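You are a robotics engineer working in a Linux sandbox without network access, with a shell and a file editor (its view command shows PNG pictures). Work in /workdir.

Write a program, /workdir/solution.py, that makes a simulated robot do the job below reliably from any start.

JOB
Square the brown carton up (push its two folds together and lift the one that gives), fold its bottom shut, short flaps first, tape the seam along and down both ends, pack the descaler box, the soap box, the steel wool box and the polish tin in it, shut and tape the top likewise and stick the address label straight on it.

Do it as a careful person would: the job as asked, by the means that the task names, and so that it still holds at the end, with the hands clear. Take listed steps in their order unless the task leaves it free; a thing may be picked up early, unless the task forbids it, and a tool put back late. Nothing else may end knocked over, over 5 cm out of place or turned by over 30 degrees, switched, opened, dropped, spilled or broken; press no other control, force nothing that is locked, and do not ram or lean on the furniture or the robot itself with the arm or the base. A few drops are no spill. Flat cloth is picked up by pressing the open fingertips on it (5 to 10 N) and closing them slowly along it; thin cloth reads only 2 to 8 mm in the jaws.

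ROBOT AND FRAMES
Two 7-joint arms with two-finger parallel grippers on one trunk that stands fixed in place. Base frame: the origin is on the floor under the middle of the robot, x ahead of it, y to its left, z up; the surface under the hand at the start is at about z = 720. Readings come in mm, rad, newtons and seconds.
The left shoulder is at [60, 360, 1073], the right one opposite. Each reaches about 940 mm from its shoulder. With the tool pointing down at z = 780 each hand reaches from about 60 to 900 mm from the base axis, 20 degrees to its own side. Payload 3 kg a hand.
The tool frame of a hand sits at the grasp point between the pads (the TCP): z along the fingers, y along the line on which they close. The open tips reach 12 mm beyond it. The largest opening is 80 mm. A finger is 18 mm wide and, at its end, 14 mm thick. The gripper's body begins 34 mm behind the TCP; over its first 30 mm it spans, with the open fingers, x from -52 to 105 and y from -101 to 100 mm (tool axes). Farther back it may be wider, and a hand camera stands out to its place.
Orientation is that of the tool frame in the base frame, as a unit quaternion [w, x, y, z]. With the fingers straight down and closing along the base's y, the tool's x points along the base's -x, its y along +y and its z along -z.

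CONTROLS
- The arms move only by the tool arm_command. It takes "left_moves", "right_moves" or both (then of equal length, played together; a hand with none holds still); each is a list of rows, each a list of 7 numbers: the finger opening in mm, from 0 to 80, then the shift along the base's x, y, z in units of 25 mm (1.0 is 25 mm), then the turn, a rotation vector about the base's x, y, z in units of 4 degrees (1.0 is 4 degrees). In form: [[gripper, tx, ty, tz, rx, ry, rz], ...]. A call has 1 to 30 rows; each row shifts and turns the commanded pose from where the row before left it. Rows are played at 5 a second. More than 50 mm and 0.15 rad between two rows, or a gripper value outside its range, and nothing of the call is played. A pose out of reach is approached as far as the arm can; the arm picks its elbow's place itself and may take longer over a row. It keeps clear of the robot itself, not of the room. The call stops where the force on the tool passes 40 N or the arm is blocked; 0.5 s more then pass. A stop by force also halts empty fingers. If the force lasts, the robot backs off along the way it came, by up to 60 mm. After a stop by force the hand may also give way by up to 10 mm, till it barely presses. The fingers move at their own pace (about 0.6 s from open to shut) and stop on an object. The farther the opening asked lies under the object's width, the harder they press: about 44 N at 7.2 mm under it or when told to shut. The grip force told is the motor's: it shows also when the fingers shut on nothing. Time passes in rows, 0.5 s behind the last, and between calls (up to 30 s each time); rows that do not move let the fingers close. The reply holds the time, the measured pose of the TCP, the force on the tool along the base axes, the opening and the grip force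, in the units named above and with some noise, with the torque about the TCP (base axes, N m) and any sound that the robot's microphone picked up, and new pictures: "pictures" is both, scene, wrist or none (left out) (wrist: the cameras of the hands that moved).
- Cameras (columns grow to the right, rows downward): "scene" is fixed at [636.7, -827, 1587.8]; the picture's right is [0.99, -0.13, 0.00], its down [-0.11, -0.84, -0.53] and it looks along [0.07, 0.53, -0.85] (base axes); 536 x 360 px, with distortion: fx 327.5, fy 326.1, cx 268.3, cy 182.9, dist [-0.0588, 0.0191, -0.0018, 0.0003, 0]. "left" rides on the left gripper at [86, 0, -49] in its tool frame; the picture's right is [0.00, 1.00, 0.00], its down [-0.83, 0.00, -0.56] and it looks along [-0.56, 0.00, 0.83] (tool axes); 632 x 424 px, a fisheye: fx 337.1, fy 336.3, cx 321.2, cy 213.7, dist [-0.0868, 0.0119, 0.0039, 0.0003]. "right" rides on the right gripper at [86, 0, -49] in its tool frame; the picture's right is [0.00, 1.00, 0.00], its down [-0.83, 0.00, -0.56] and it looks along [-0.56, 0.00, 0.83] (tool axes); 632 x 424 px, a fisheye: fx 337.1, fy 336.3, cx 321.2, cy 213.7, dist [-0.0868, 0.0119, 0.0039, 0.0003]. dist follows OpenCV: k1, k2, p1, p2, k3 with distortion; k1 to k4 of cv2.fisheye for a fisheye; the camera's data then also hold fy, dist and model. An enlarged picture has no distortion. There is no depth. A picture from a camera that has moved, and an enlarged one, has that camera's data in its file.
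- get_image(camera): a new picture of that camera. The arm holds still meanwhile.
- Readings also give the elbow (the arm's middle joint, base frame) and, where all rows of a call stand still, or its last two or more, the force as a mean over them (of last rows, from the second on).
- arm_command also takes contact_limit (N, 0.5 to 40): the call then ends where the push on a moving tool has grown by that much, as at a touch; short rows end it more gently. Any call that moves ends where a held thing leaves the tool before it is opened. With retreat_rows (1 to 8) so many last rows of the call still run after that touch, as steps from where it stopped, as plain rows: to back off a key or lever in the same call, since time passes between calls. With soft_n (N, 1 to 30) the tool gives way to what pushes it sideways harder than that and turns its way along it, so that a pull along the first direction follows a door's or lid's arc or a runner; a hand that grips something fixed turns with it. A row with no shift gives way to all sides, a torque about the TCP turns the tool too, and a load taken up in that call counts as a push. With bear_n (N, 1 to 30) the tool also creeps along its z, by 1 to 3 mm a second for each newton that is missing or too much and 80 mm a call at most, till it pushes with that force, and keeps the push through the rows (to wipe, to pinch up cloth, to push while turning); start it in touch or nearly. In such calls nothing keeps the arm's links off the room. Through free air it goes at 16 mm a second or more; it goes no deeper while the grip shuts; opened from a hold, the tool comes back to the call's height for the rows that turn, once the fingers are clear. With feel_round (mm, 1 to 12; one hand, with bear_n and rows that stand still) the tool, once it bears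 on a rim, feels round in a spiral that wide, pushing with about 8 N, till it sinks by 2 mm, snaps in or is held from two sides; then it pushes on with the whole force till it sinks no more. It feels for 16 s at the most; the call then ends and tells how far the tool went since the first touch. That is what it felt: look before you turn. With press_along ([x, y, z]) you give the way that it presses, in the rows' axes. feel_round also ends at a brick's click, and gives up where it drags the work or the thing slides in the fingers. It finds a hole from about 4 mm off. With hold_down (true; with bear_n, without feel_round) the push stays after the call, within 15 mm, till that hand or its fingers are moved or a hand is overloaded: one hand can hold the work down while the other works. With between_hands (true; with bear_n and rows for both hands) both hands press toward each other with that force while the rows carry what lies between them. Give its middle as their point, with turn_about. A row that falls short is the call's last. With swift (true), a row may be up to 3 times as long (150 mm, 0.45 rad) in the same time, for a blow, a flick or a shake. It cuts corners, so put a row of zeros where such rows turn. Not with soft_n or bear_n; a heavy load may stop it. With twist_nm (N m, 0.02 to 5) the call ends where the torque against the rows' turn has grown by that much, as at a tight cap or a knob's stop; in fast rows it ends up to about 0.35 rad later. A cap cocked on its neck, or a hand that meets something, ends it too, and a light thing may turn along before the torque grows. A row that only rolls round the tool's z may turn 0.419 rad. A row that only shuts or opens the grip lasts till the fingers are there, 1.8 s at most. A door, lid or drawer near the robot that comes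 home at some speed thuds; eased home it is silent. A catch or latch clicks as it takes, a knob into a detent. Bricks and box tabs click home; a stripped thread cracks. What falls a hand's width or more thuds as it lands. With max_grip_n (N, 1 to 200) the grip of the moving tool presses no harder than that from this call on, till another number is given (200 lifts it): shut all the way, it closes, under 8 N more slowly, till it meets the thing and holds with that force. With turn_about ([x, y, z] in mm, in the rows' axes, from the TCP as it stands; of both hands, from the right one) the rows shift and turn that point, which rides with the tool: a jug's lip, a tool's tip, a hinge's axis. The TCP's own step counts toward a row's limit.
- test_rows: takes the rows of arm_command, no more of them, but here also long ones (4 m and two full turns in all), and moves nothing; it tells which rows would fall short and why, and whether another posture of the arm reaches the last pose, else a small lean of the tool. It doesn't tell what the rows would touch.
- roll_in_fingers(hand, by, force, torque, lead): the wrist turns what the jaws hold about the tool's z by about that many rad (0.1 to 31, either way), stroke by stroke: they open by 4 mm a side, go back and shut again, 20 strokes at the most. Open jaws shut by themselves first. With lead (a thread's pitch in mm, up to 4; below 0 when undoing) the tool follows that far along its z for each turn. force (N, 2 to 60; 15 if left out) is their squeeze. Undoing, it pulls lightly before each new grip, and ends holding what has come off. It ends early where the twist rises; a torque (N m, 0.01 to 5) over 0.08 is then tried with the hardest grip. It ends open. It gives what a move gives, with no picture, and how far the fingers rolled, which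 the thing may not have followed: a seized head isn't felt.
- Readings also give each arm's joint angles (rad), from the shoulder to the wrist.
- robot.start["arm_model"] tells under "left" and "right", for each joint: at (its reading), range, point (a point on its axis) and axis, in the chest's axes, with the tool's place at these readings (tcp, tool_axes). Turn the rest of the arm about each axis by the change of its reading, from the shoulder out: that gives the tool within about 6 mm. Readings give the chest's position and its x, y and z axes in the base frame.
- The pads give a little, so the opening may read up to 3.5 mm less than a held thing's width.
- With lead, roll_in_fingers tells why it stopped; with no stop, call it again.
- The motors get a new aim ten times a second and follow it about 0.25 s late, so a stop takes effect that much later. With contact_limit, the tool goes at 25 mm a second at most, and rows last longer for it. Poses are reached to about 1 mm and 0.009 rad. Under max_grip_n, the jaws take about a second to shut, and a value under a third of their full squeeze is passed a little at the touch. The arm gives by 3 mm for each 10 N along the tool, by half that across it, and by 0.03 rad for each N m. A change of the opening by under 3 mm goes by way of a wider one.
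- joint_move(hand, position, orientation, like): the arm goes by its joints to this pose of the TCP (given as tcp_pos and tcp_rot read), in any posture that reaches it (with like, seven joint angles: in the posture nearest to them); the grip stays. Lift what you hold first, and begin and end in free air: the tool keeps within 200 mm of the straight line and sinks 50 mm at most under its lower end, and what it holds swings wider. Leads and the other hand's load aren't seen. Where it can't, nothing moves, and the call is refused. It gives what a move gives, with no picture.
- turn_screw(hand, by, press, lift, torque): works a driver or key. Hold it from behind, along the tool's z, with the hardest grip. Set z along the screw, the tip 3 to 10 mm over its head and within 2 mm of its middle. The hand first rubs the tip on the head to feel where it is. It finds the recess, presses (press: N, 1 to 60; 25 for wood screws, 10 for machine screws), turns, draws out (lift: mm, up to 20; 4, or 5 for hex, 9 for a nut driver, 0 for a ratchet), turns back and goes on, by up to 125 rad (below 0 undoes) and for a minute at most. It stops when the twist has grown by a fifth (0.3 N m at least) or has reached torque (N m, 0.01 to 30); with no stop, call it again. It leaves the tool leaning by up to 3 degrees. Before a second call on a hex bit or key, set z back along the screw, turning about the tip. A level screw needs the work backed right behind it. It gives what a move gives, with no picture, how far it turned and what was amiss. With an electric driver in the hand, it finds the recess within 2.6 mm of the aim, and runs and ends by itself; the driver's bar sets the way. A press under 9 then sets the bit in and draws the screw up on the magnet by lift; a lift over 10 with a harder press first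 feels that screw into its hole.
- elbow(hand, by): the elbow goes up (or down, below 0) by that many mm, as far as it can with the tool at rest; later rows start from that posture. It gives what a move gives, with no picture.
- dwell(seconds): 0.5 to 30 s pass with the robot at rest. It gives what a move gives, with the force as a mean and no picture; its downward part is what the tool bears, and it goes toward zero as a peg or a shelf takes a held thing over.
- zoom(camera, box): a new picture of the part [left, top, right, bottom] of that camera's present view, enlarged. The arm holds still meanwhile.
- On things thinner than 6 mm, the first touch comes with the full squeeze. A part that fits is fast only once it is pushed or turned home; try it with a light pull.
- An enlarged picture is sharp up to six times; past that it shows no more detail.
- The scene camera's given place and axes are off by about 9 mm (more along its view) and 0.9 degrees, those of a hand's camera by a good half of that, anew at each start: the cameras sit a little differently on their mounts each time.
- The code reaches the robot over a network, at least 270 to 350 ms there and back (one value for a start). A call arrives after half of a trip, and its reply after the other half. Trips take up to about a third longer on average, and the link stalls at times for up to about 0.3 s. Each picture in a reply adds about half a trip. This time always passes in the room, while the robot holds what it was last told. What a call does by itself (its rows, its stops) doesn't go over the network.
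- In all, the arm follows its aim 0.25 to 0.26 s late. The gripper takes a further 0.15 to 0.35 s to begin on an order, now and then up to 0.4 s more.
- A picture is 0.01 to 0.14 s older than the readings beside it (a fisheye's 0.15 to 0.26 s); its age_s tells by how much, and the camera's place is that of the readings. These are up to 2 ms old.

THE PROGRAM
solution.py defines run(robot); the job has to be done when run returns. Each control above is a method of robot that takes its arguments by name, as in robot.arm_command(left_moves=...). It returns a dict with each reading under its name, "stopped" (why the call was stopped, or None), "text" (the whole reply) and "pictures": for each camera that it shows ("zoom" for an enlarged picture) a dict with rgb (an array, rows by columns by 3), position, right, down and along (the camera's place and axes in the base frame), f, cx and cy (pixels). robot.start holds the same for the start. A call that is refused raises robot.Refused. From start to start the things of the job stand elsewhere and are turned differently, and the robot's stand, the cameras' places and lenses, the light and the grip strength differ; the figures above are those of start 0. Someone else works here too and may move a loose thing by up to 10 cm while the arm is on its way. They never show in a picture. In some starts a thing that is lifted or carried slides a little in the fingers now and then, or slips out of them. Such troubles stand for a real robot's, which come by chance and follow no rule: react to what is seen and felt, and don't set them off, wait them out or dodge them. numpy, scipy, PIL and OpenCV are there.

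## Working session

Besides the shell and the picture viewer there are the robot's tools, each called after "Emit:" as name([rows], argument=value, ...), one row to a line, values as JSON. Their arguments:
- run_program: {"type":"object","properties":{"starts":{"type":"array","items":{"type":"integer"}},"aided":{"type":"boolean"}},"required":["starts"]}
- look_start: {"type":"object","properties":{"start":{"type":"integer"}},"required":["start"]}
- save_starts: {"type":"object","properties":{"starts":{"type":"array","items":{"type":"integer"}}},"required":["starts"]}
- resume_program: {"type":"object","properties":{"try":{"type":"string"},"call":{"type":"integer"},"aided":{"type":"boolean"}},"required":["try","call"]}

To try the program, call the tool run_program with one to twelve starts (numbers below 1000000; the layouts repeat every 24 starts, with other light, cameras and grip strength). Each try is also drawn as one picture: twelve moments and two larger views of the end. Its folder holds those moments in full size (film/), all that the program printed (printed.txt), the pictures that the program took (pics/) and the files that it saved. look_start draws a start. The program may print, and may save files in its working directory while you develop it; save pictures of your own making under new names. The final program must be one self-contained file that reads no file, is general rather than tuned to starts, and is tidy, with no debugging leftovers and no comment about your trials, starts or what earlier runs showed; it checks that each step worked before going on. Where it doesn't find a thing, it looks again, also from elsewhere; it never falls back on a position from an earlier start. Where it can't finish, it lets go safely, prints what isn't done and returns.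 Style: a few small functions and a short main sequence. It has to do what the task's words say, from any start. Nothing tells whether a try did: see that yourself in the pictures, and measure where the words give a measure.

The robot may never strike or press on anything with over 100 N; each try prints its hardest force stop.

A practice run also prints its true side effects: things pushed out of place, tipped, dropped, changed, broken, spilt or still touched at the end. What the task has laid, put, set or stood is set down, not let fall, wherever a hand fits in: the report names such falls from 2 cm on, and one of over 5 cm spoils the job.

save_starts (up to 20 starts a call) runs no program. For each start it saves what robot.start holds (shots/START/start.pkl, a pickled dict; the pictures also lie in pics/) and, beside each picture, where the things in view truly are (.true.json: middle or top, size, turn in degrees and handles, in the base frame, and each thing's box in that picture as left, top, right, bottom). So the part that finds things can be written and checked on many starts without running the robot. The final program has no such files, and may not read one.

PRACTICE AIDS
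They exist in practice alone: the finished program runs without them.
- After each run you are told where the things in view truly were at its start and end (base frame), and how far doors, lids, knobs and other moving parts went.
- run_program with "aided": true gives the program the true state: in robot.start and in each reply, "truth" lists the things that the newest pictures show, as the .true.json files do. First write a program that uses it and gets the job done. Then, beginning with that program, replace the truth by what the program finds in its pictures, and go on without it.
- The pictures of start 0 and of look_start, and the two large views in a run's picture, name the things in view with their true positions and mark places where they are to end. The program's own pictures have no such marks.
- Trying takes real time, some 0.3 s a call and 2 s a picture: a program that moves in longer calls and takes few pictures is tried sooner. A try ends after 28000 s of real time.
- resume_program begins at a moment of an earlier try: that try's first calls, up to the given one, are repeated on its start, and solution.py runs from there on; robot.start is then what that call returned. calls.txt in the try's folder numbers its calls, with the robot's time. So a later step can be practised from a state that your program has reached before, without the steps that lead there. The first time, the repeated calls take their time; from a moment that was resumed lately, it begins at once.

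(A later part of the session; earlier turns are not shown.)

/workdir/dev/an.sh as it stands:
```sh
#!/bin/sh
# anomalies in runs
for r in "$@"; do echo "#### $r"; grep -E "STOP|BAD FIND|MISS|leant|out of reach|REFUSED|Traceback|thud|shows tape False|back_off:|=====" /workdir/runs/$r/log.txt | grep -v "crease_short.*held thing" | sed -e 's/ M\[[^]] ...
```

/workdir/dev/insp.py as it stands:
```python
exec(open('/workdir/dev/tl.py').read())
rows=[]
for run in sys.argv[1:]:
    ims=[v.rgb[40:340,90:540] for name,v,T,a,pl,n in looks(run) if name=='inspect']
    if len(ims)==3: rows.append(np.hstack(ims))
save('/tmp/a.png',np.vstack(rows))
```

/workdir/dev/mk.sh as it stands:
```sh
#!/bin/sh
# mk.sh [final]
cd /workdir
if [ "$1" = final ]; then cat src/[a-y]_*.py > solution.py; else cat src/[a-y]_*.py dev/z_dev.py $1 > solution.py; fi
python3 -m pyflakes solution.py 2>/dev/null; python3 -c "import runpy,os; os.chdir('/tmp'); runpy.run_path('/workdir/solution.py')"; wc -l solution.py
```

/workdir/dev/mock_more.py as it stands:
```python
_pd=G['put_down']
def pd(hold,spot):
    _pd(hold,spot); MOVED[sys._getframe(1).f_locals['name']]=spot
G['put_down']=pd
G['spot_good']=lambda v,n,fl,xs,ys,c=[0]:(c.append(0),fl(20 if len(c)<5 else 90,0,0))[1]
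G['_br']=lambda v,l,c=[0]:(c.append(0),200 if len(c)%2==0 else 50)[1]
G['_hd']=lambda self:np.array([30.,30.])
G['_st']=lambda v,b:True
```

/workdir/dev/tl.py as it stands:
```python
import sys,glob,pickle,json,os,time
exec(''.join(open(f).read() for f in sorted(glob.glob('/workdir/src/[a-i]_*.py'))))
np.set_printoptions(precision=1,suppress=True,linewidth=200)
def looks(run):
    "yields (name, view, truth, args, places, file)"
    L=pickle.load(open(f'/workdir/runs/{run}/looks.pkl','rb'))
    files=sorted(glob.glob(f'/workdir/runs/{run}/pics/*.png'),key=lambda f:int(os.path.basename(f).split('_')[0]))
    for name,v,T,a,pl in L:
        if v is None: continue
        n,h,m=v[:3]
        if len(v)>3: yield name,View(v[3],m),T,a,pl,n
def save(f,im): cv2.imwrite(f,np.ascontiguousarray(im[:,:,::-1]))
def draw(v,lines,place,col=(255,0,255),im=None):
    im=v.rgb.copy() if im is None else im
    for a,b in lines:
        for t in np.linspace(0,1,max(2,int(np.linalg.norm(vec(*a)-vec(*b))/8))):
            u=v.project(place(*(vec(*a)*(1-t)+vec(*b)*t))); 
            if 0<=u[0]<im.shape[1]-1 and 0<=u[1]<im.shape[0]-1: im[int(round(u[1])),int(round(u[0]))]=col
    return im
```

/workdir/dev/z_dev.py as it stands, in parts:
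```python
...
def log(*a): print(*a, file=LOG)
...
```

View /workdir/runs/069_start31/film.png

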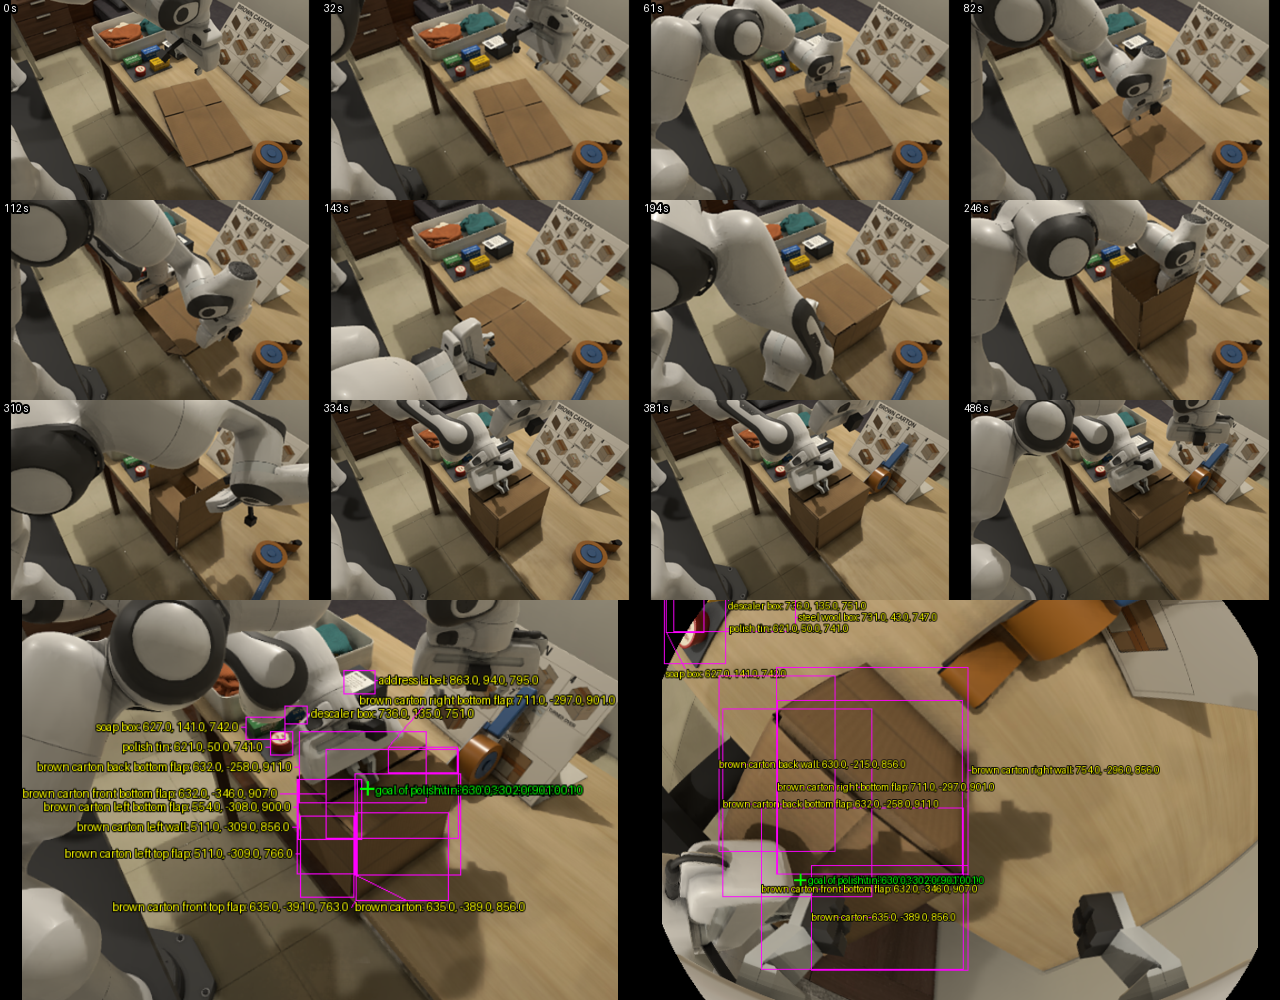

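```bash
cd /workdir; for r in runs/06[0-9]*; do n=$(grep -ac "take_gun.* g2[12]" $r/log.txt); t=$(grep -a "thud\|left the tool" $r/log.txt | grep -a "gun\|tape" | sed -e 's/ M\[.*g/ g/' | cut -c1-90 | head -3 | tr '\n' '|'); echo "$r $(grep -ac 'gun in hand' $r/log.txt) $t"; done; sed -n 135,142p runs/069_start31/calls.txt | cut -c1-300
```

```text
runs/060_start103 0 
runs/060_start106 0 
runs/060_start21 0 
runs/060_start3 0 
runs/061_start103 0 
runs/061_start12 0 
runs/062_start12 9 373 913s lay_tape/take_gun:915  r[677,-704,887] F[0,-1,2] g left the tool; the commanded p|   MISS lay_tape stopped in row 8 (right hand): the held thing left the tool; the commande|
runs/062_start3 10 
runs/062_start4 8 
runs/062_start9 10 427 996s lay_tape/return_gun:921  r[689,-620,797] F[1,0,0] g left the tool; the commanded |
runs/063_start12 7 385 936s lay_tape/take_gun:923  r[649,-660,866] F[-2,0,2] g left the tool; the commanded p|   MISS lay_tape stopped in row 9 (right hand): the held thing left the tool; the commande|
runs/063_start16 4 
runs/063_start4 0 
runs/063_start8 4 
runs/064_start28 0 
runs/064_start29 0 
runs/064_start35 0 
runs/064_start41 2 
runs/065_start52 4 
runs/065_start53 4 
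runs/065_start59 4 
runs/065_start65 4 
runs/066_start25 4 
runs/066_start30 6 
runs/066_start31 7 158 410s lay_tape/take_gun:1004  r[633,-612,918] F[0,0,2] g left the tool; the commanded p|   MISS lay_tape stopped in row 12 (right hand): the held thing left the tool; the command|
runs/066_start34 4 
runs/067_start30 0 
runs/067_start31 0 
runs/068_start31 8 
runs/069_start31 2 140 362s run_gun/tape_far_end:1024  r[799,-290,1043] F[0,0,-1] g0.0 q[-0.4,1.0,0.3,1.1,1.2|141 363s run_gun/tape_far_end:1025  r[799,-290,1043] F[-1,1,0] g left the tool; the comman|
135 350.9 s arm_command
136 353.4 s arm_command
137 356.4 s arm_command
138 359.1 s arm_command
139 359.5 s get_image
140 361.5 s arm_command
141 362.6 s arm_command
142 364.6 s arm_command
```

```bash
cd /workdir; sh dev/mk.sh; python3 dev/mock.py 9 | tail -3
```

```text
1595 solution.py
457 953s   r[600,-600,1080] F[1,1,0] M[0.0,0.0,-0.0] g80.0  
END 457 ([755.0, -222.0, 722.0], -84.0, 0) {'backwall': 178}
clock 952.8000000000002
```

Emit:
run_program(starts=[74,85,86,87], aided=true)

```text
start 74: the program ran to its end; ended at 559 s after 238 calls; force stops 0; side effects: none; picture: runs/070_start74/film.png
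truly, at the start (base frame, mm): brown carton middle [691.0, -282.0, 722.0], turned -92.0 degrees; descaler box middle [725.0, 60.0, 751.0], turned 4.0 degrees; brown carton inside top [647.0, -280.0, 808.0], turned -92.0 degrees; soap box middle [616.0, 52.0, 742.0], turned 4.0 degrees; steel wool box middle [732.0, -32.0, 747.0], turned 4.0 degrees; polish tin middle [622.0, -40.0, 741.0], turned -86.0 degrees; address label middle [860.0, 22.0, 795.0], turned -71.0 degrees; brown carton back bottom flap middle [591.0, -448.0, 732.0], turned to 0.0 degrees (shut 90.0, open 0.0); brown carton front bottom flap middle [598.0, -278.0, 722.0], turned to 0.0 degrees (shut 90.0, open 0.0); brown carton left bottom flap middle [603.0, -243.0, 729.0], turned to 0.0 degrees (shut 90.0, open 0.0); brown carton back wall middle [685.0, -452.0, 732.0], turned to 178.0 degrees (shut 90.0, open 0.0); brown carton left wall middle [693.0, -247.0, 729.0], turned to 2.0 degrees (shut 90.0, open 0.0); brown carton back top flap middle [778.0, -456.0, 732.0], turned to 0.0 degrees (shut 90.0, open 0.0)
truly, at the end (base frame, mm): brown carton middle [613.0, -355.0, 856.0], turned -3.0 degrees; descaler box middle [725.0, 60.0, 751.0], turned 4.0 degrees; brown carton inside top [617.0, -268.0, 901.0], turned -3.0 degrees; soap box middle [616.0, 52.0, 742.0], turned 4.0 degrees; steel wool box middle [732.0, -32.0, 747.0], turned 4.0 degrees; polish tin middle [622.0, -40.0, 741.0], turned -86.0 degrees; address label middle [860.0, 22.0, 795.0], turned -71.0 degrees; brown carton front bottom flap middle [615.0, -320.0, 933.0], turned to 53.5 degrees (shut 90.0, open 0.0); brown carton back bottom flap middle [626.0, -214.0, 936.0], turned to 48.3 degrees (shut 90.0, open 0.0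); brown carton left bottom flap middle [541.0, -266.0, 901.0], turned to 93.5 degrees (shut 90.0, open 0.0); brown carton right bottom flap middle [699.0, -270.0, 902.0], turned to 92.3 degrees (shut 90.0, open 0.0); brown carton left wall middle [498.0, -262.0, 856.0], turned to 87.8 degrees (shut 90.0, open 0.0); brown carton back wall middle [627.0, -181.0, 856.0], turned to 92.2 degrees (shut 90.0, open 0.0); brown carton right wall middle [742.0, -274.0, 856.0], turned to 87.8 degrees (shut 90.0, open 0.0); brown carton front top flap middle [613.0, -355.0, 763.0], turned to -1.0 degrees (shut 90.0, open 0.0); brown carton left top flap middle [498.0, -262.0, 767.0], turned to 0.0 degrees (shut 90.0, open 0.0)
truly, parts that move: brown carton back bottom flap turns from 90 (shut) to 0 (open) degrees: 0 at the start, -2.8 to 87.6 on the way, 48.3 at the end; brown carton front bottom flap turns from 90 (shut) to 0 (open) degrees: 0 at the start, 0 to 90.4 on the way, 53.5 at the end; brown carton left bottom flap turns from 90 (shut) to 0 (open) degrees: 0 at the start, -0.2 to 156.3 on the way, 93.5 at the end; brown carton back wall turns from 90 (shut) to 0 (open) degrees: 178 at the start, 47 to 178 on the way, 92.2 at the end; brown carton left wall turns from 90 (shut) to 0 (open) degrees: 2 at the start, 2 to 133 on the way, 87.8 at the end; brown carton back top flap turns from 90 (shut) to 0 (open) degrees: 0 at the start, 0 to 4.6 on the way, 4.3 at the end; brown carton left top flap turns from 90 (shut) to 0 (open) degrees: 0 at the start, 0 to 0 on the way, 0 at the end; brown carton front top flap turns from 90 (shut) to 0 (open) degrees: 0 at the start, -2.9 to 2.2 on the way, -1 at the end
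Stopped: the tape does not take. Not done: tape the bottom, turn the carton over, pack the goods, fold the top shut, tape the top, stick the label on

start 85: the program ran to its end; ended at 1029 s after 449 calls; force stops 0; side effects: none; picture: runs/070_start85/film.png
truly, at the start (base frame, mm): brown carton middle [701.0, -289.0, 722.0], turned -76.0 degrees; descaler box middle [739.0, 72.0, 751.0], turned -2.0 degrees; brown carton inside top [658.0, -300.0, 808.0], turned -76.0 degrees; soap box middle [629.0, 75.0, 742.0], turned -2.0 degrees; steel wool box middle [736.0, -20.0, 747.0], turned -2.0 degrees; polish tin middle [626.0, -17.0, 741.0], turned -92.0 degrees; address label middle [882.0, 62.0, 795.0], turned -100.0 degrees; grey board middle [682.0, 29.0, 723.0], turned -92.0 degrees; brown carton left bottom flap middle [606.0, -277.0, 729.0], turned to 0.0 degrees (shut 90.0, open 0.0); brown carton front bottom flap middle [610.0, -312.0, 722.0], turned to 0.0 degrees (shut 90.0, open 0.0); orange t-shirt middle [678.0, 315.0, 751.0]; wash basket middle [800.0, 305.0, 762.0], turned -90.0 degrees; label feeder middle [908.0, 57.0, 757.0], turned -100.0 degrees; brown carton left wall middle [693.0, -255.0, 729.0], turned to 2.0 degrees (shut 90.0, open 0.0); brown carton back bottom flap middle [652.0, -476.0, 732.0], turned to 0.0 degrees (shut 90.0, open 0.0); teal t-shirt middle [930.0, 302.0, 756.0]
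truly, at the end (base frame, mm): brown carton middle [628.0, -226.0, 772.0], turned -3.0 degrees; descaler box middle [631.0, -286.0, 780.0], turned 87.0 degrees; soap box middle [625.0, -277.0, 739.0], turned 87.0 degrees; steel wool box middle [714.0, -284.0, 748.0], turned 87.0 degrees; polish tin middle [620.0, -357.0, 739.0], turned 174.0 degrees; address label middle [620.0, -272.0, 825.0], turned -94.0 degrees; brown carton back top flap middle [626.0, -357.0, 823.0], turned to 89.9 degrees (shut 90.0, open 0.0); blue tape gun middle [707.0, -698.0, 749.0], turned 16.0 degrees; brown carton back wall middle [623.0, -400.0, 772.0], turned to 92.1 degrees (shut 90.0, open 0.0); orange t-shirt middle [678.0, 315.0, 751.0]; brown carton right top flap middle [704.0, -319.0, 819.0], turned to 89.9 degrees (shut 90.0, open 0.0); brown carton left top flap middle [547.0, -307.0, 817.0], turned to 93.0 degrees (shut 90.0, open 0.0); brown carton front top flap middle [625.0, -270.0, 823.0], turned to 90.2 degrees (shut 90.0, open 0.0); brown carton back bottom flap middle [626.0, -357.0, 722.0], turned to 90.0 degrees (shut 90.0, open 0.0); brown carton left wall middle [504.0, -306.0, 772.0], turned to 87.9 degrees (shut 90.0, open 0.0); brown carton right wall middle [747.0, -321.0, 772.0], turned to 87.9 degrees (shut 90.0, open 0.0)
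truly, parts that move: brown carton left bottom flap turns from 90 (shut) to 0 (open) degrees: 0 at the start, -0.1 to 157.3 on the way, 89.7 at the end; brown carton front bottom flap turns from 90 (shut) to 0 (open) degrees: 0 at the start, 0 to 90.4 on the way, 90 at the end; brown carton left wall turns from 90 (shut) to 0 (open) degrees: 2 at the start, 2 to 133.2 on the way, 87.9 at the end; brown carton back bottom flap turns from 90 (shut) to 0 (open) degrees: 0 at the start, -3.1 to 90.4 on the way, 90 at the end; brown carton back wall turns from 90 (shut) to 0 (open) degrees: 178 at the start, 46.8 to 178 on the way, 92.1 at the end; brown carton left top flap turns from 90 (shut) to 0 (open) degrees: 0 at the start, 0 to 158 on the way, 93 at the end; brown carton front top flap turns from 90 (shut) to 0 (open) degrees: 0 at the start, -2 to 90.4 on the way, 90.2 at the end; brown carton back top flap turns from 90 (shut) to 0 (open) degrees: 0 at the start, -7.6 to 90.3 on the way, 89.9 at the end

start 86: the program ran to its end; ended at 980 s after 435 calls; force stops 0; side effects: none; picture: runs/070_start86/film.png
truly, at the start (base frame, mm): brown carton middle [657.0, -255.0, 722.0], turned -89.0 degrees; descaler box middle [663.0, -60.0, 751.0], turned -166.0 degrees; brown carton inside top [612.0, -256.0, 808.0], turned -89.0 degrees; soap box middle [770.0, -34.0, 742.0], turned -166.0 degrees; steel wool box middle [641.0, 29.0, 747.0], turned -166.0 degrees; polish tin middle [748.0, 55.0, 741.0], turned 104.0 degrees; address label middle [892.0, 43.0, 795.0], turned -87.0 degrees; brown carton back bottom flap middle [565.0, -426.0, 732.0], turned to 0.0 degrees (shut 90.0, open 0.0); orange t-shirt middle [678.0, 315.0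, 751.0]; brown carton front bottom flap middle [563.0, -257.0, 722.0], turned to 0.0 degrees (shut 90.0, open 0.0); brown carton back wall middle [659.0, -425.0, 732.0], turned to 178.0 degrees (shut 90.0, open 0.0); brown carton left bottom flap middle [567.0, -221.0, 729.0], turned to 0.0 degrees (shut 90.0, open 0.0); brown carton left wall middle [657.0, -220.0, 729.0], turned to 2.0 degrees (shut 90.0, open 0.0); grey board middle [705.0, -3.0, 723.0], turned 104.0 degrees; wash basket middle [800.0, 305.0, 762.0], turned -90.0 degrees; brown carton back top flap middle [753.0, -424.0, 732.0], turned to 0.0 degrees (shut 90.0, open 0.0)
truly, at the end (base frame, mm): brown carton middle [634.0, -229.0, 772.0], turned 0.0 degrees; descaler box middle [636.0, -286.0, 780.0], turned -90.0 degrees; soap box middle [636.0, -279.0, 739.0], turned -90.0 degrees; steel wool box middle [724.0, -280.0, 748.0], turned -87.0 degrees; polish tin middle [633.0, -361.0, 739.0], turned 15.0 degrees; address label middle [631.0, -274.0, 825.0], turned -90.0 degrees; brown carton back top flap middle [640.0, -359.0, 823.0], turned to 90.0 degrees (shut 90.0, open 0.0); brown carton back wall middle [640.0, -402.0, 772.0], turned to 92.1 degrees (shut 90.0, open 0.0); blue tape gun middle [725.0, -648.0, 749.0], turned -9.0 degrees; orange t-shirt middle [678.0, 315.0, 751.0]; brown carton left top flap middle [559.0, -314.0, 817.0], turned to 92.9 degrees (shut 90.0, open 0.0); brown carton right top flap middle [716.0, -317.0, 819.0], turned to 89.9 degrees (shut 90.0, open 0.0); brown carton front top flap middle [634.0, -272.0, 823.0], turned to 90.2 degrees (shut 90.0, open 0.0); brown carton left wall middle [515.0, -316.0, 772.0], turned to 87.9 degrees (shut 90.0, open 0.0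); brown carton back bottom flap middle [640.0, -359.0, 722.0], turned to 90.0 degrees (shut 90.0, open 0.0); brown carton right wall middle [759.0, -315.0, 772.0], turned to 87.9 degrees (shut 90.0, open 0.0)
truly, parts that move: brown carton back bottom flap turns from 90 (shut) to 0 (open) degrees: 0 at the start, -3.1 to 90.4 on the way, 90 at the end; brown carton front bottom flap turns from 90 (shut) to 0 (open) degrees: 0 at the start, 0 to 90.4 on the way, 90 at the end; brown carton back wall turns from 90 (shut) to 0 (open) degrees: 178 at the start, 47.9 to 178 on the way, 92.1 at the end; brown carton left bottom flap turns from 90 (shut) to 0 (open) degrees: 0 at the start, 0 to 155.1 on the way, 89.7 at the end; brown carton left wall turns from 90 (shut) to 0 (open) degrees: 2 at the start, 2 to 132.1 on the way, 87.9 at the end; brown carton back top flap turns from 90 (shut) to 0 (open) degrees: 0 at the start, -5.4 to 90.3 on the way, 90 at the end; brown carton front top flap turns from 90 (shut) to 0 (open) degrees: 0 at the start, -2.1 to 90.4 on the way, 90.2 at the end; brown carton left top flap turns from 90 (shut) to 0 (open) degrees: 0 at the start, 0 to 159 on the way, 92.9 at the end

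start 87: the program ran to its end; ended at 989 s after 435 calls; force stops 0; side effects: none; picture: runs/070_start87/film.png
truly, at the start (base frame, mm): brown carton middle [713.0, -278.0, 722.0], turned -100.0 degrees; descaler box middle [769.0, 17.0, 751.0], turned 2.0 degrees; brown carton inside top [670.0, -270.0, 808.0], turned -100.0 degrees; soap box middle [659.0, 13.0, 742.0], turned 2.0 degrees; steel wool box middle [772.0, -75.0, 747.0], turned 2.0 degrees; polish tin middle [662.0, -79.0, 741.0], turned -88.0 degrees; address label middle [889.0, 58.0, 795.0], turned -88.0 degrees; orange t-shirt middle [678.0, 315.0, 751.0]; brown carton back bottom flap middle [591.0, -428.0, 732.0], turned to 0.0 degrees (shut 90.0, open 0.0); grey board middle [716.0, -30.0, 723.0], turned -88.0 degrees; wash basket middle [800.0, 305.0, 762.0], turned -90.0 degrees; brown carton right bottom flap middle [588.0, -464.0, 725.0], turned to -0.0 degrees (shut 90.0, open 0.0); label feeder middle [915.0, 59.0, 757.0], turned -88.0 degrees; brown carton front bottom flap middle [621.0, -261.0, 722.0], turned to 0.0 degrees (shut 90.0, open 0.0); brown carton back wall middle [683.0, -445.0, 732.0], turned to 178.0 degrees (shut 90.0, open 0.0); brown carton left bottom flap middle [631.0, -227.0, 729.0], turned to 0.0 degrees (shut 90.0, open 0.0)
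truly, at the end (base frame, mm): brown carton middle [633.0, -230.0, 772.0], turned -2.0 degrees; descaler box middle [637.0, -288.0, 780.0], turned 89.0 degrees; soap box middle [637.0, -282.0, 739.0], turned 88.0 degrees; steel wool box middle [724.0, -286.0, 748.0], turned 91.0 degrees; polish tin middle [634.0, -360.0, 739.0], turned -179.0 degrees; address label middle [626.0, -273.0, 825.0], turned -91.0 degrees; brown carton back top flap middle [636.0, -360.0, 823.0], turned to 89.9 degrees (shut 90.0, open 0.0); blue tape gun middle [715.0, -670.0, 749.0], turned 6.0 degrees; brown carton back wall middle [635.0, -403.0, 772.0], turned to 92.2 degrees (shut 90.0, open 0.0); orange t-shirt middle [678.0, 315.0, 751.0]; brown carton left top flap middle [555.0, -313.0, 816.0], turned to 93.6 degrees (shut 90.0, open 0.0); brown carton right top flap middle [713.0, -320.0, 819.0], turned to 89.9 degrees (shut 90.0, open 0.0); brown carton front top flap middle [632.0, -273.0, 823.0], turned to 90.2 degrees (shut 90.0, open 0.0); brown carton left wall middle [512.0, -313.0, 772.0], turned to 87.8 degrees (shut 90.0, open 0.0); brown carton back bottom flap middle [636.0, -360.0, 722.0], turned to 90.0 degrees (shut 90.0, open 0.0); brown carton right wall middle [756.0, -320.0, 772.0], turned to 87.8 degrees (shut 90.0, open 0.0)
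truly, parts that move: brown carton back bottom flap turns from 90 (shut) to 0 (open) degrees: 0 at the start, -3.1 to 90.3 on the way, 90 at the end; brown carton right bottom flap turns from 90 (shut) to 0 (open) degrees: -0 at the start, -0.2 to 156.8 on the way, 89.7 at the end; brown carton front bottom flap turns from 90 (shut) to 0 (open) degrees: 0 at the start, 0 to 90.3 on the way, 90 at the end; brown carton back wall turns from 90 (shut) to 0 (open) degrees: 178 at the start, 46.5 to 178 on the way, 92.2 at the end; brown carton left bottom flap turns from 90 (shut) to 0 (open) degrees: 0 at the start, 0 to 156.6 on the way, 89.7 at the end; brown carton left wall turns from 90 (shut) to 0 (open) degrees: 2 at the start, 2 to 133.5 on the way, 87.8 at the end; brown carton right wall turns from 90 (shut) to 0 (open) degrees: 2 at the start, 2 to 133.5 on the way, 87.8 at the end; brown carton back top flap turns from 90 (shut) to 0 (open) degrees: 0 at the start, -8.1 to 90.3 on the way, 89.9 at the end
```

```bash
cd /workdir; sh dev/an.sh 070_start85 070_start86 070_start87; awk '/===== 2/{f=1} f' runs/070_start74/log.txt | sed -e 's/ q\[[^]]*\]//g' -e 's/  */ /g' | grep -av "return_gun\|take_gun\|no truth\|ERR\|  gun (" | cut -c1-200 | head -75; python3 dev/insp.py 070_start85 070_start86 070_start87
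```

```text
#### 070_start85
=0@ 19 =1@ 73 =2@ 127 =3@ 176 =4@ 198 =5@ 306 =6@ 352 =7@ 401 
#### 070_start86
=0@ 19 =1@ 66 =2@ 118 =3@ 167 =4@ 189 =5@ 291 =6@ 338 =7@ 387 
#### 070_start87
=0@ 19 =1@ 74 =2@ 127 =3@ 176 =4@ 198 =5@ 292 =6@ 338 =7@ 387 
===== 2 tape the bottom after call 118
119 310s tape_seam/find_shut:1073 r[621,-310,1137] F[0,0,0] M[0.0,-0.0,0.0] g79.6 
 shut (622.6,-305.2/1.0 s0.48) ([621.0, -391.0, 856.0], 1.0, 90) {'frontB': 90, 'leftB': 94, 'backB': 82, 'rightB': 92, 'backwall': 92, 'frontT': -3}
 gun (736.4,-638.6/-6.6 s0.73)
 gun in hand [42.1 41.2] [-2.6 0.2 25.1]
130 334s run_gun/tape_far_end:1021 r[639,-486,1115] F[1,0,-4] M[-0.0,0.3,0.0] g22.0 
131 336s run_gun/tape_far_end:1022 r[739,-304,1084] F[0,0,-5] M[0.0,0.2,0.0] g22.0 
 gun in hand [41.3 41.1] [-2.6 -0.1 25.4]
133 339s run_gun/tape_far_end:1024 r[788,-301,1042] F[0,0,-4] M[0.0,0.1,-0.0] g22.0 
134 341s run_gun/tape_far_end:1025 r[764,-304,1043] F[4,0,-4] M[0.0,-0.5,-0.1] g22.6 
135 343s run_gun/tape_far_end:1026 B r[764,-304,1044] F[3,-1,-4] M[-0.0,-0.6,-0.0] g22.7 
136 345s run_gun/tape_far_end:1027 B r[762,-305,1088] F[3,0,-4] M[-0.1,-0.5,-0.0] g22.9 
137 348s run_gun/tape_far_end:1029 r[739,-302,1108] F[4,0,-2] M[0.0,-0.6,0.0] g24.0 
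138 350s run_gun/tape_far_end:1031 B r[739,-302,1098] F[4,0,-4] M[-0.0,-0.6,-0.1] g24.1 
139 351s run_gun/tape_far_end:1034 r[738,-302,1103] F[5,-1,-4] M[0.0,-0.6,-0.0] g24.1 
140 353s run_gun/tape_far_end:1031 B r[739,-302,1095] F[4,-1,0] M[0.0,-0.7,-0.1] g24.3 
141 354s run_gun/tape_far_end:1034 r[738,-302,1101] F[2,0,-5] M[-0.0,-0.3,0.0] g24.4 TXT ['heard: rip']
142 356s run_gun/tape_far_end:1031 B r[739,-303,1093] F[4,0,-2] M[0.0,-0.6,-0.1] g24.4 
143 357s run_gun/tape_far_end:1034 r[738,-302,1099] F[2,-1,-2] M[0.0,-0.3,-0.1] g24.4 
144 359s tape_seam/lay_tape:1093 r[738,-304,1156] F[0,0,-4] M[-0.0,0.1,-0.0] g22.0 
145 363s tape_seam/lay_tape:1093 r[428,-457,1142] F[0,1,-4] M[-0.0,0.2,0.0] g22.0 TXT ['heard: snap']
151 380s lay_tape/find_shut:1073 r[623,-308,1145] F[0,1,0] M[-0.0,-0.0,0.0] g80.3 
 shut (622.6,-304.8/1.2 s0.49) ([621.0, -391.0, 856.0], 1.0, 90) {'frontB': 90, 'leftB': 94, 'backB': 82, 'rightB': 92, 'backwall': 92, 'frontT': -2}
 state False ([621.0, -391.0, 856.0], 1.0, 90) {'frontB': 90, 'leftB': 94, 'backB': 82, 'rightB': 92, 'backwall': 92, 'frontT': -2} []
 gun (740.0,-639.0/-5.9 s0.74)
 gun in hand [37.5 36.6] [-1.8 0.7 29.5]
163 402s run_gun/tape_far_end:1021 r[640,-485,1115] F[1,1,-4] M[0.0,0.2,0.0] g21.8 
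164 405s run_gun/tape_far_end:1022 r[740,-304,1087] F[0,0,-5] M[0.0,0.2,-0.0] g21.8 
 gun in hand [35.6 32.8] [-1.4 0.9 28.7]
166 408s run_gun/tape_far_end:1024 r[792,-304,1047] F[0,0,-4] M[-0.0,0.1,0.0] g21.8 
167 410s run_gun/tape_far_end:1025 r[768,-302,1045] F[4,0,-4] M[-0.0,-0.5,0.0] g22.1 TXT ['heard: rip']
168 411s run_gun/tape_far_end:1026 B r[767,-301,1045] F[5,1,-4] M[-0.0,-0.5,-0.0] g22.1 
169 414s run_gun/tape_far_end:1027 B r[764,-302,1088] F[3,0,-4] M[0.0,-0.6,-0.0] g22.6 
170 416s run_gun/tape_far_end:1029 r[737,-302,1110] F[3,0,-2] M[0.1,-0.6,-0.0] g24.5 
171 418s run_gun/tape_far_end:1031 B r[738,-303,1102] F[4,0,-4] M[-0.0,-0.6,-0.0] g24.6 
172 420s run_gun/tape_far_end:1034 r[737,-302,1106] F[3,0,-4] M[-0.0,-0.6,-0.0] g24.6 
173 422s run_gun/tape_far_end:1031 B r[738,-302,1097] F[4,0,0] M[0.1,-0.7,-0.0] g24.5 
174 423s run_gun/tape_far_end:1034 r[736,-302,1100] F[2,0,-5] M[0.0,-0.4,-0.0] g24.6 TXT ['heard: rip']
175 425s run_gun/tape_far_end:1031 B r[737,-302,1094] F[4,0,-2] M[-0.0,-0.7,-0.0] g24.5 
176 426s run_gun/tape_far_end:1034 r[736,-304,1098] F[2,0,-3] M[0.0,-0.2,-0.0] g24.6 
177 428s tape_seam/lay_tape:1093 r[737,-301,1154] F[0,0,-4] M[0.0,0.2,0.0] g22.0 
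178 432s tape_seam/lay_tape:1093 r[428,-456,1142] F[0,0,-4] M[0.0,0.2,0.0] g22.0 TXT ['heard: snap']
184 449s lay_tape/find_shut:1073 r[618,-301,1143] F[0,0,1] M[-0.0,-0.0,0.0] g80.1 
 shut (623.0,-304.8/0.9 s0.49) ([621.0, -391.0, 856.0], 1.0, 90) {'frontB': 90, 'leftB': 94, 'backB': 83, 'rightB': 92, 'backwall': 92, 'frontT': -2}
 state False ([621.0, -391.0, 856.0], 1.0, 90) {'frontB': 90, 'leftB': 94, 'backB': 83, 'rightB': 92, 'backwall': 92, 'frontT': -2} []
 gun (743.4,-641.4/-6.2 s0.74)
 gun in hand [39.1 37.9] [-3.1 0.9 28.8]
196 472s run_gun/tape_far_end:1021 r[639,-483,1115] F[0,0,-4] M[0.0,0.3,0.0] g21.9 
197 474s run_gun/tape_far_end:1022 r[739,-302,1084] F[0,-1,-4] M[-0.0,0.2,-0.0] g21.9 
 gun in hand [36.8 27.7] [-2.9 0.2 28.3]
199 477s tape_seam/lay_tape:1093 r[738,-304,1150] F[1,0,-4] M[0.0,0.2,-0.0] g21.9 
200 481s tape_seam/lay_tape:1093 r[430,-459,1144] F[-1,0,-4] M[0.0,0.2,0.0] g21.9 
206 498s lay_tape/find_shut:1073 r[624,-303,1145] F[0,0,1] M[-0.0,-0.0,0.0] g80.0 
 shut (623.0,-305.2/0.9 s0.50) ([621.0, -391.0, 856.0], 1.0, 90) {'frontB': 90, 'leftB': 94, 'backB': 83, 'rightB': 92, 'backwall': 92}
 state False ([621.0, -391.0, 856.0], 1.0, 90) {'frontB': 90, 'leftB': 94, 'backB': 83, 'rightB': 92, 'backwall': 92} []
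 gun (733.8,-638.4/-6.4 s0.73)
 gun in hand [37.9 38.1] [-3.7 0.3 28.2]
218 521s run_gun/tape_far_end:1021 r[641,-485,1115] F[1,0,-4] M[0.0,0.2,0.0] g21.8 
219 524s run_gun/tape_far_end:1022 r[743,-303,1082] F[0,0,-4] M[-0.0,0.2,-0.0] g21.8 
 gun in hand [37.3 26.6] [-4.2 0.6 27.2]
221 526s tape_seam/lay_tape:1093 r[741,-303,1152] F[0,0,-4] M[-0.0,0.2,-0.0] g21.8 
222 530s tape_seam/lay_tape:1093 r[431,-458,1148] F[-1,0,-4] M[-0.0,0.2,0.0] g21.8 
228 547s lay_tape/find_shut:1073 r[624,-303,1142] F[0,0,0] M[0.0,-0.0,-0.0] g80.0 
 shut (623.0,-305.6/0.9 s0.51) ([622.0, -391.0, 856.0], 1.0, 90) {'frontB': 90, 'leftB': 94, 'backB': 83, 'rightB': 92, 'backwall': 92}
 state False ([622.0, -391.0, 856.0], 1.0, 90) {'frontB': 90, 'leftB': 94, 'backB': 83, 'rightB': 92, 'backwall': 92} []
232 550s withdraw:414 r[624,-303,1142] F[0,0,1] M[-0.0,0.0,0.0] g80.0 
233 552s withdraw:416 r[624,-321,1185] F[0,0,-1] M[0.0,-0.0,0.0] g80.0 
234 553s withdraw:418 r[625,-321,1185] F[0,-1,1] M[-0.0,-0.0,0.0] g80.0 
235 555s withdraw:414 l[593,-313,923] F[2,-2,16] M[0.3,0.1,0.0] g12.0 
236 556s withdraw:416 l[591,-278,943] F[0,-1,4] M[0.0,-0.1,-0.0] g11.9 
237 558s withdraw:418 l[590,-278,1009] F[0,0,0] M[0.0,-0.0,0.0] g11.9 
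END 237 ([613.0, -355.0, 856.0], -3.0, 90) {'frontB': 54, 'leftB': 94, 'backB': 48, 'rightB': 92, 'backwall': 92}
```

```bash
cd /workdir; python3 - <<'E'
import glob,re
for f in sorted(glob.glob('runs/0[67]*/log.txt')):
    L=[l for l in open(f,errors='ignore')]
    for i,l in enumerate(L):
        if 'tape_far_end' in l and ' B ' in l and ' B ' in L[i+1] and 'tape_far_end' in L[i+1]:
            o=[]
            for m in L[i-1:i+4]:
                g=re.search(r'F\[(-?\d+),-?\d+,(-?\d+)\] M\[[^,]*,([^,]*),.*?g([\d.]+)',m); h=re.search(r'heard: ([^\']*)',m)
                o.append('%2s %2s %4s %s %-14s'%(*g.groups(),h.group(1).replace(', ',',') if h else '') if g else '')
            print(f[5:17].replace('start',''),'|'.join(o))
E
```

```text
062_12/  2 -4 -0.2 21.8               | 3 -3 -0.5 21.8               | 5 -4 -0.8 21.8 rip,rip       | 0  2 -0.0 21.8 rip           | 0  3 -0.1 21.8               
062_12/  2 -4 -0.2 21.9 rip           | 4 -4 -0.6 21.9               | 4 -5 -0.8 21.9 snap,rip,rip  | 0  3  0.0 21.9 rip           | 0  3  0.0 21.9               
062_12/  1 -4 -0.1 21.7 rip           | 4 -3 -0.6 21.7               | 6 -5 -0.8 21.7 snap,rip,rip  | 0  2 -0.0 21.7 rip           | 0  5 -0.0 21.7               
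062_12/  1 -4 -0.1 21.7 rip           | 4 -5 -0.6 21.7               | 5 -6 -0.8 21.7 snap,rip,rip  | 0  5 -0.1 21.7 rip           |-1  6 -0.1 21.7               
062_3/l  2 -4 -0.3 21.9               | 4 -3 -0.6 21.9               | 4 -5 -0.6 22.0 rip,rip       | 1  4 -0.1 22.0 rip           | 0  4 -0.1 22.0               
062_3/l  3 -4 -0.3 21.8 rip           | 4 -4 -0.6 21.8               | 4 -4 -0.6 21.9 snap,rip,rip  | 1  2 -0.2 22.5 rip           |-1  3 -0.3 22.9               
062_3/l  3 -3 -0.4 21.9 rip           | 4 -4 -0.6 21.9               | 5 -4 -0.6 21.8 snap,rip      | 0  3 -0.2 21.8 rip           | 1  3 -0.2 21.8               
062_3/l  2 -4 -0.4 22.0 rip           | 5 -5 -0.7 22.0               | 4 -4 -0.6 22.2 snap,rip,rip  | 1  4 -0.2 22.3 rip           | 1  4 -0.2 22.3               
062_3/l  2 -4 -0.2 22.0 rip           | 5 -4 -0.7 22.2               | 4 -4 -0.6 22.3 snap,rip      | 1  4 -0.3 22.3 rip           | 1  4 -0.3 22.3               
062_4/l -1 -3  0.2 22.2               |-1 -4  0.2 22.2               | 0 -5  0.2 22.2               | 1 -4  0.2 22.2               | 0 -3  0.2 22.2               
062_4/l  0 -4  0.2 22.1               | 0 -4  0.2 22.1               | 0 -4  0.2 22.1               | 0 -4  0.2 22.1               |-1 -4  0.2 22.1               
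062_9/l  1 -5 -0.2 21.9               | 4 -5 -0.7 21.9               | 5 -4 -0.8 21.9 rip,rip       | 0  3 -0.0 21.9 rip           | 0  5  0.0 21.9               
062_9/l  2 -5 -0.3 21.9 rip           | 4 -4 -0.6 21.9               | 5 -3 -0.7 21.9 snap,rip,rip  | 0  4 -0.2 21.9 rip           | 0  4 -0.2 21.9               
062_9/l  2 -4 -0.2 21.7 rip           | 4 -4 -0.6 21.7               | 4 -5 -0.6 21.7 snap,rip      | 0  1 -0.0 21.7 rip           |-1  8  0.0 21.7               
062_9/l  2 -3 -0.3 21.8 rip           | 4 -4 -0.7 21.8               | 4 -4 -0.6 21.8 snap,rip,rip  | 1  3 -0.1 21.8 rip           | 0  3 -0.2 21.8               
062_9/l  1 -4 -0.2 22.0 rip           | 5 -5 -0.8 22.0               | 5 -4 -0.8 22.0 snap,rip,rip  | 0  2 -0.1 22.0 rip           | 0  3 -0.0 22.0               
063_12/  2 -4 -0.4 21.8               | 4 -5 -0.6 21.8               | 4 -4 -0.8 21.8 rip,rip       | 0  2 -0.0 21.8 rip           | 0  3 -0.0 21.8               
063_12/  1 -4 -0.1 21.8               | 2 -4 -0.4 21.8               | 4 -5 -0.7 21.8 rip           | 1  1 -0.2 21.9 rip           | 1  5 -0.3 21.9               
063_12/  1 -5 -0.2 21.5 rip           | 4 -3 -0.7 21.5               | 5 -4 -0.8 21.5 rip           | 0 -1  0.1 21.5 rip           |-2  9 -0.0 21.5               
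063_16/  3 -5 -0.3 21.8               | 4 -4 -0.6 21.8               | 4 -4 -0.7 21.7 rip,rip       | 0  2 -0.0 21.9 rip           | 0  4 -0.0 21.9               
063_16/  0 -4 -0.2 21.7 rip           | 3 -4 -0.6 21.7               | 4 -5 -0.8 21.9 rip           | 1  3 -0.1 22.1 rip           | 0  3 -0.2 22.1               
063_8/l  1 -4 -0.1 21.9 rip           | 4 -4 -0.6 21.9               | 3 -4 -0.5 21.9 rip           |-1 -4  0.2 21.7 rip           | 1  1 -0.1 21.7               
063_8/l  2 -5 -0.2 22.1 rip           | 4 -4 -0.5 22.1               | 3 -2 -0.5 22.1 rip           | 0 -4  0.2 21.7 rip           | 0  3  0.0 21.7               
064_41/  3 -5 -0.4 22.0 rip           | 4 -4 -0.5 22.0               | 4 -5 -0.7 22.0 rip           | 0  1 -0.0 22.0 rip           | 0  3 -0.1 22.0               
065_52/  3 -3 -0.3 21.7 rip           | 4 -4 -0.6 21.7               | 5 -4 -0.7 21.7 rip           | 0  2 -0.0 21.7 rip           | 0  3 -0.0 21.7               
065_52/  2 -4 -0.2 22.1 rip           | 5 -5 -0.7 22.1 snap,rip,snap,rip| 5 -4 -0.8 22.1 snap,rip,rip  | 0  2 -0.0 22.1 rip           | 0  3 -0.0 22.1               
065_53/  1 -5 -0.1 22.0 rip           | 2 -5 -0.3 22.0               | 4 -5 -0.6 21.9 rip           | 0 -1  0.1 22.0               | 0  3  0.0 22.0 rip           
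065_53/  2 -4 -0.3 22.0 rip           | 4 -4 -0.7 22.0 snap,rip      | 3 -5 -0.6 22.4 snap,rip      | 0 -2  0.2 21.9 rip           |-1  3  0.1 21.9               
065_59/  1 -4 -0.2 21.7 rip           | 3 -4 -0.6 21.7               | 5 -5 -0.7 21.7 rip           | 0  1 -0.0 21.7 rip           | 0  3 -0.1 21.7               
065_59/  2 -4 -0.3 21.9 rip           | 4 -4 -0.6 21.9               | 5 -4 -0.7 21.9 rip           | 1  0  0.0 21.9 rip           |-1  4  0.0 21.9               
065_65/  2 -5 -0.2 21.8               | 5 -6 -0.7 21.8               | 4 -3 -0.8 21.8 rip,rip       | 1  4 -0.4 22.3 rip           | 1  4 -0.2 22.0               
065_65/  2 -5 -0.2 21.8 rip           | 4 -3 -0.6 21.8               | 6 -4 -0.8 21.8 rip           | 0 -4  0.2 21.8 rip           |-1  5 -0.0 21.8               
066_25/  1 -4 -0.1 22.0               | 4 -4 -0.6 22.0               | 5 -4 -0.7 22.1 rip,rip       | 0  2  0.1 21.9 rip           | 0  3  0.0 21.9               
066_25/  3 -4 -0.3 21.7 rip           | 4 -4 -0.6 21.7               | 5 -5 -0.8 21.7 snap,rip,rip  | 0  4 -0.2 21.7 rip           | 1  5 -0.2 21.7               
066_30/  2 -2 -0.4 22.0 rip           | 4 -4 -0.6 22.0               | 5 -5 -0.7 22.0 rip           | 0  2 -0.0 21.7 rip           | 0  3  0.1 21.7               
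066_30/  3 -4 -0.4 22.0 rip           | 3 -3 -0.6 22.0               | 4 -5 -0.7 22.1 snap,rip,rip  | 4 -1 -0.7 23.9 rip           | 5 -1 -1.0 24.0               
066_30/  2 -5 -0.3 22.0 rip           | 4 -3 -0.6 22.0               | 4 -4 -0.7 22.0 snap,rip      | 2  5 -0.8 23.1 rip           | 1  4 -0.3 23.1               
066_34/  2 -4 -0.3 22.1 rip           | 3 -5 -0.6 22.1               | 4 -3 -0.7 22.1 rip           | 0 -1  0.1 22.1               |-1  6  0.0 22.1 rip           
066_34/  2 -5 -0.3 21.7 rip           | 5 -5 -0.7 21.7               | 4 -4 -0.7 21.7 rip           |-1 -1  0.1 21.7 rip           |-1  5  0.0 21.7               
068_31/  4 -4 -0.6 22.6               | 4 -5 -0.6 22.6               | 4 -4 -0.6 22.9               | 4 -2 -0.6 24.4               | 4 -1 -0.7 24.4               
068_31/  4 -4 -0.6 22.6               | 4 -4 -0.6 22.7               | 4 -4 -0.6 23.1               | 0  0  0.2 22.1               | 0  5  0.3 22.1               
068_31/  4 -5 -0.6 22.4               | 5 -4 -0.5 23.0               | 4 -3 -0.5 23.1               | 0 -1  0.2 22.0               | 0  4  0.2 22.0               
068_31/  3 -4 -0.5 22.4               | 3 -4 -0.6 22.4               | 4 -4 -0.5 22.2               | 4 -4 -0.7 24.1               | 4  0 -0.7 24.2               
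070_74/  4 -4 -0.5 22.6               | 3 -4 -0.6 22.7               | 3 -4 -0.5 22.9               | 4 -2 -0.6 24.0               | 4 -4 -0.6 24.1               
070_74/  4 -4 -0.5 22.1 rip           | 5 -4 -0.5 22.1               | 3 -4 -0.6 22.6               | 3 -2 -0.6 24.5               | 4 -4 -0.6 24.6               
070_85/  2 -5 -0.2 21.9 rip           | 4 -5 -0.6 21.9               | 4 -5 -0.8 21.9 rip           | 0 -2  0.1 21.9               | 0  6  0.2 21.9 rip           
070_85/  2 -5 -0.3 21.8 rip           | 4 -3 -0.7 21.8               | 4 -4 -0.8 21.8 rip           | 0 -2  0.1 21.8               | 0  7  0.2 21.8 rip           
070_86/  2 -4 -0.3 21.7 rip           | 3 -4 -0.6 21.7               | 4 -5 -0.7 21.7 rip           |-1 -1  0.2 21.7               | 0  7  0.3 21.7 rip           
070_86/  3 -4 -0.4 22.0 rip           | 5 -4 -0.6 22.0               | 4 -5 -0.7 22.0 rip           | 0 -5  0.1 22.0 rip           | 0  3  0.2 22.0               
070_87/  2 -5 -0.2 21.6               | 4 -4 -0.6 21.6               | 4 -3 -0.6 22.0 rip,rip       |-1 -1  0.2 22.0               |-1  6  0.4 22.0 rip           
070_87/  4 -5 -0.4 22.1 rip           | 3 -4 -0.6 22.1               | 5 -5 -0.7 22.1 snap,rip,rip  | 1  2  0.1 22.0 rip           | 1  8  0.1 22.0               
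```

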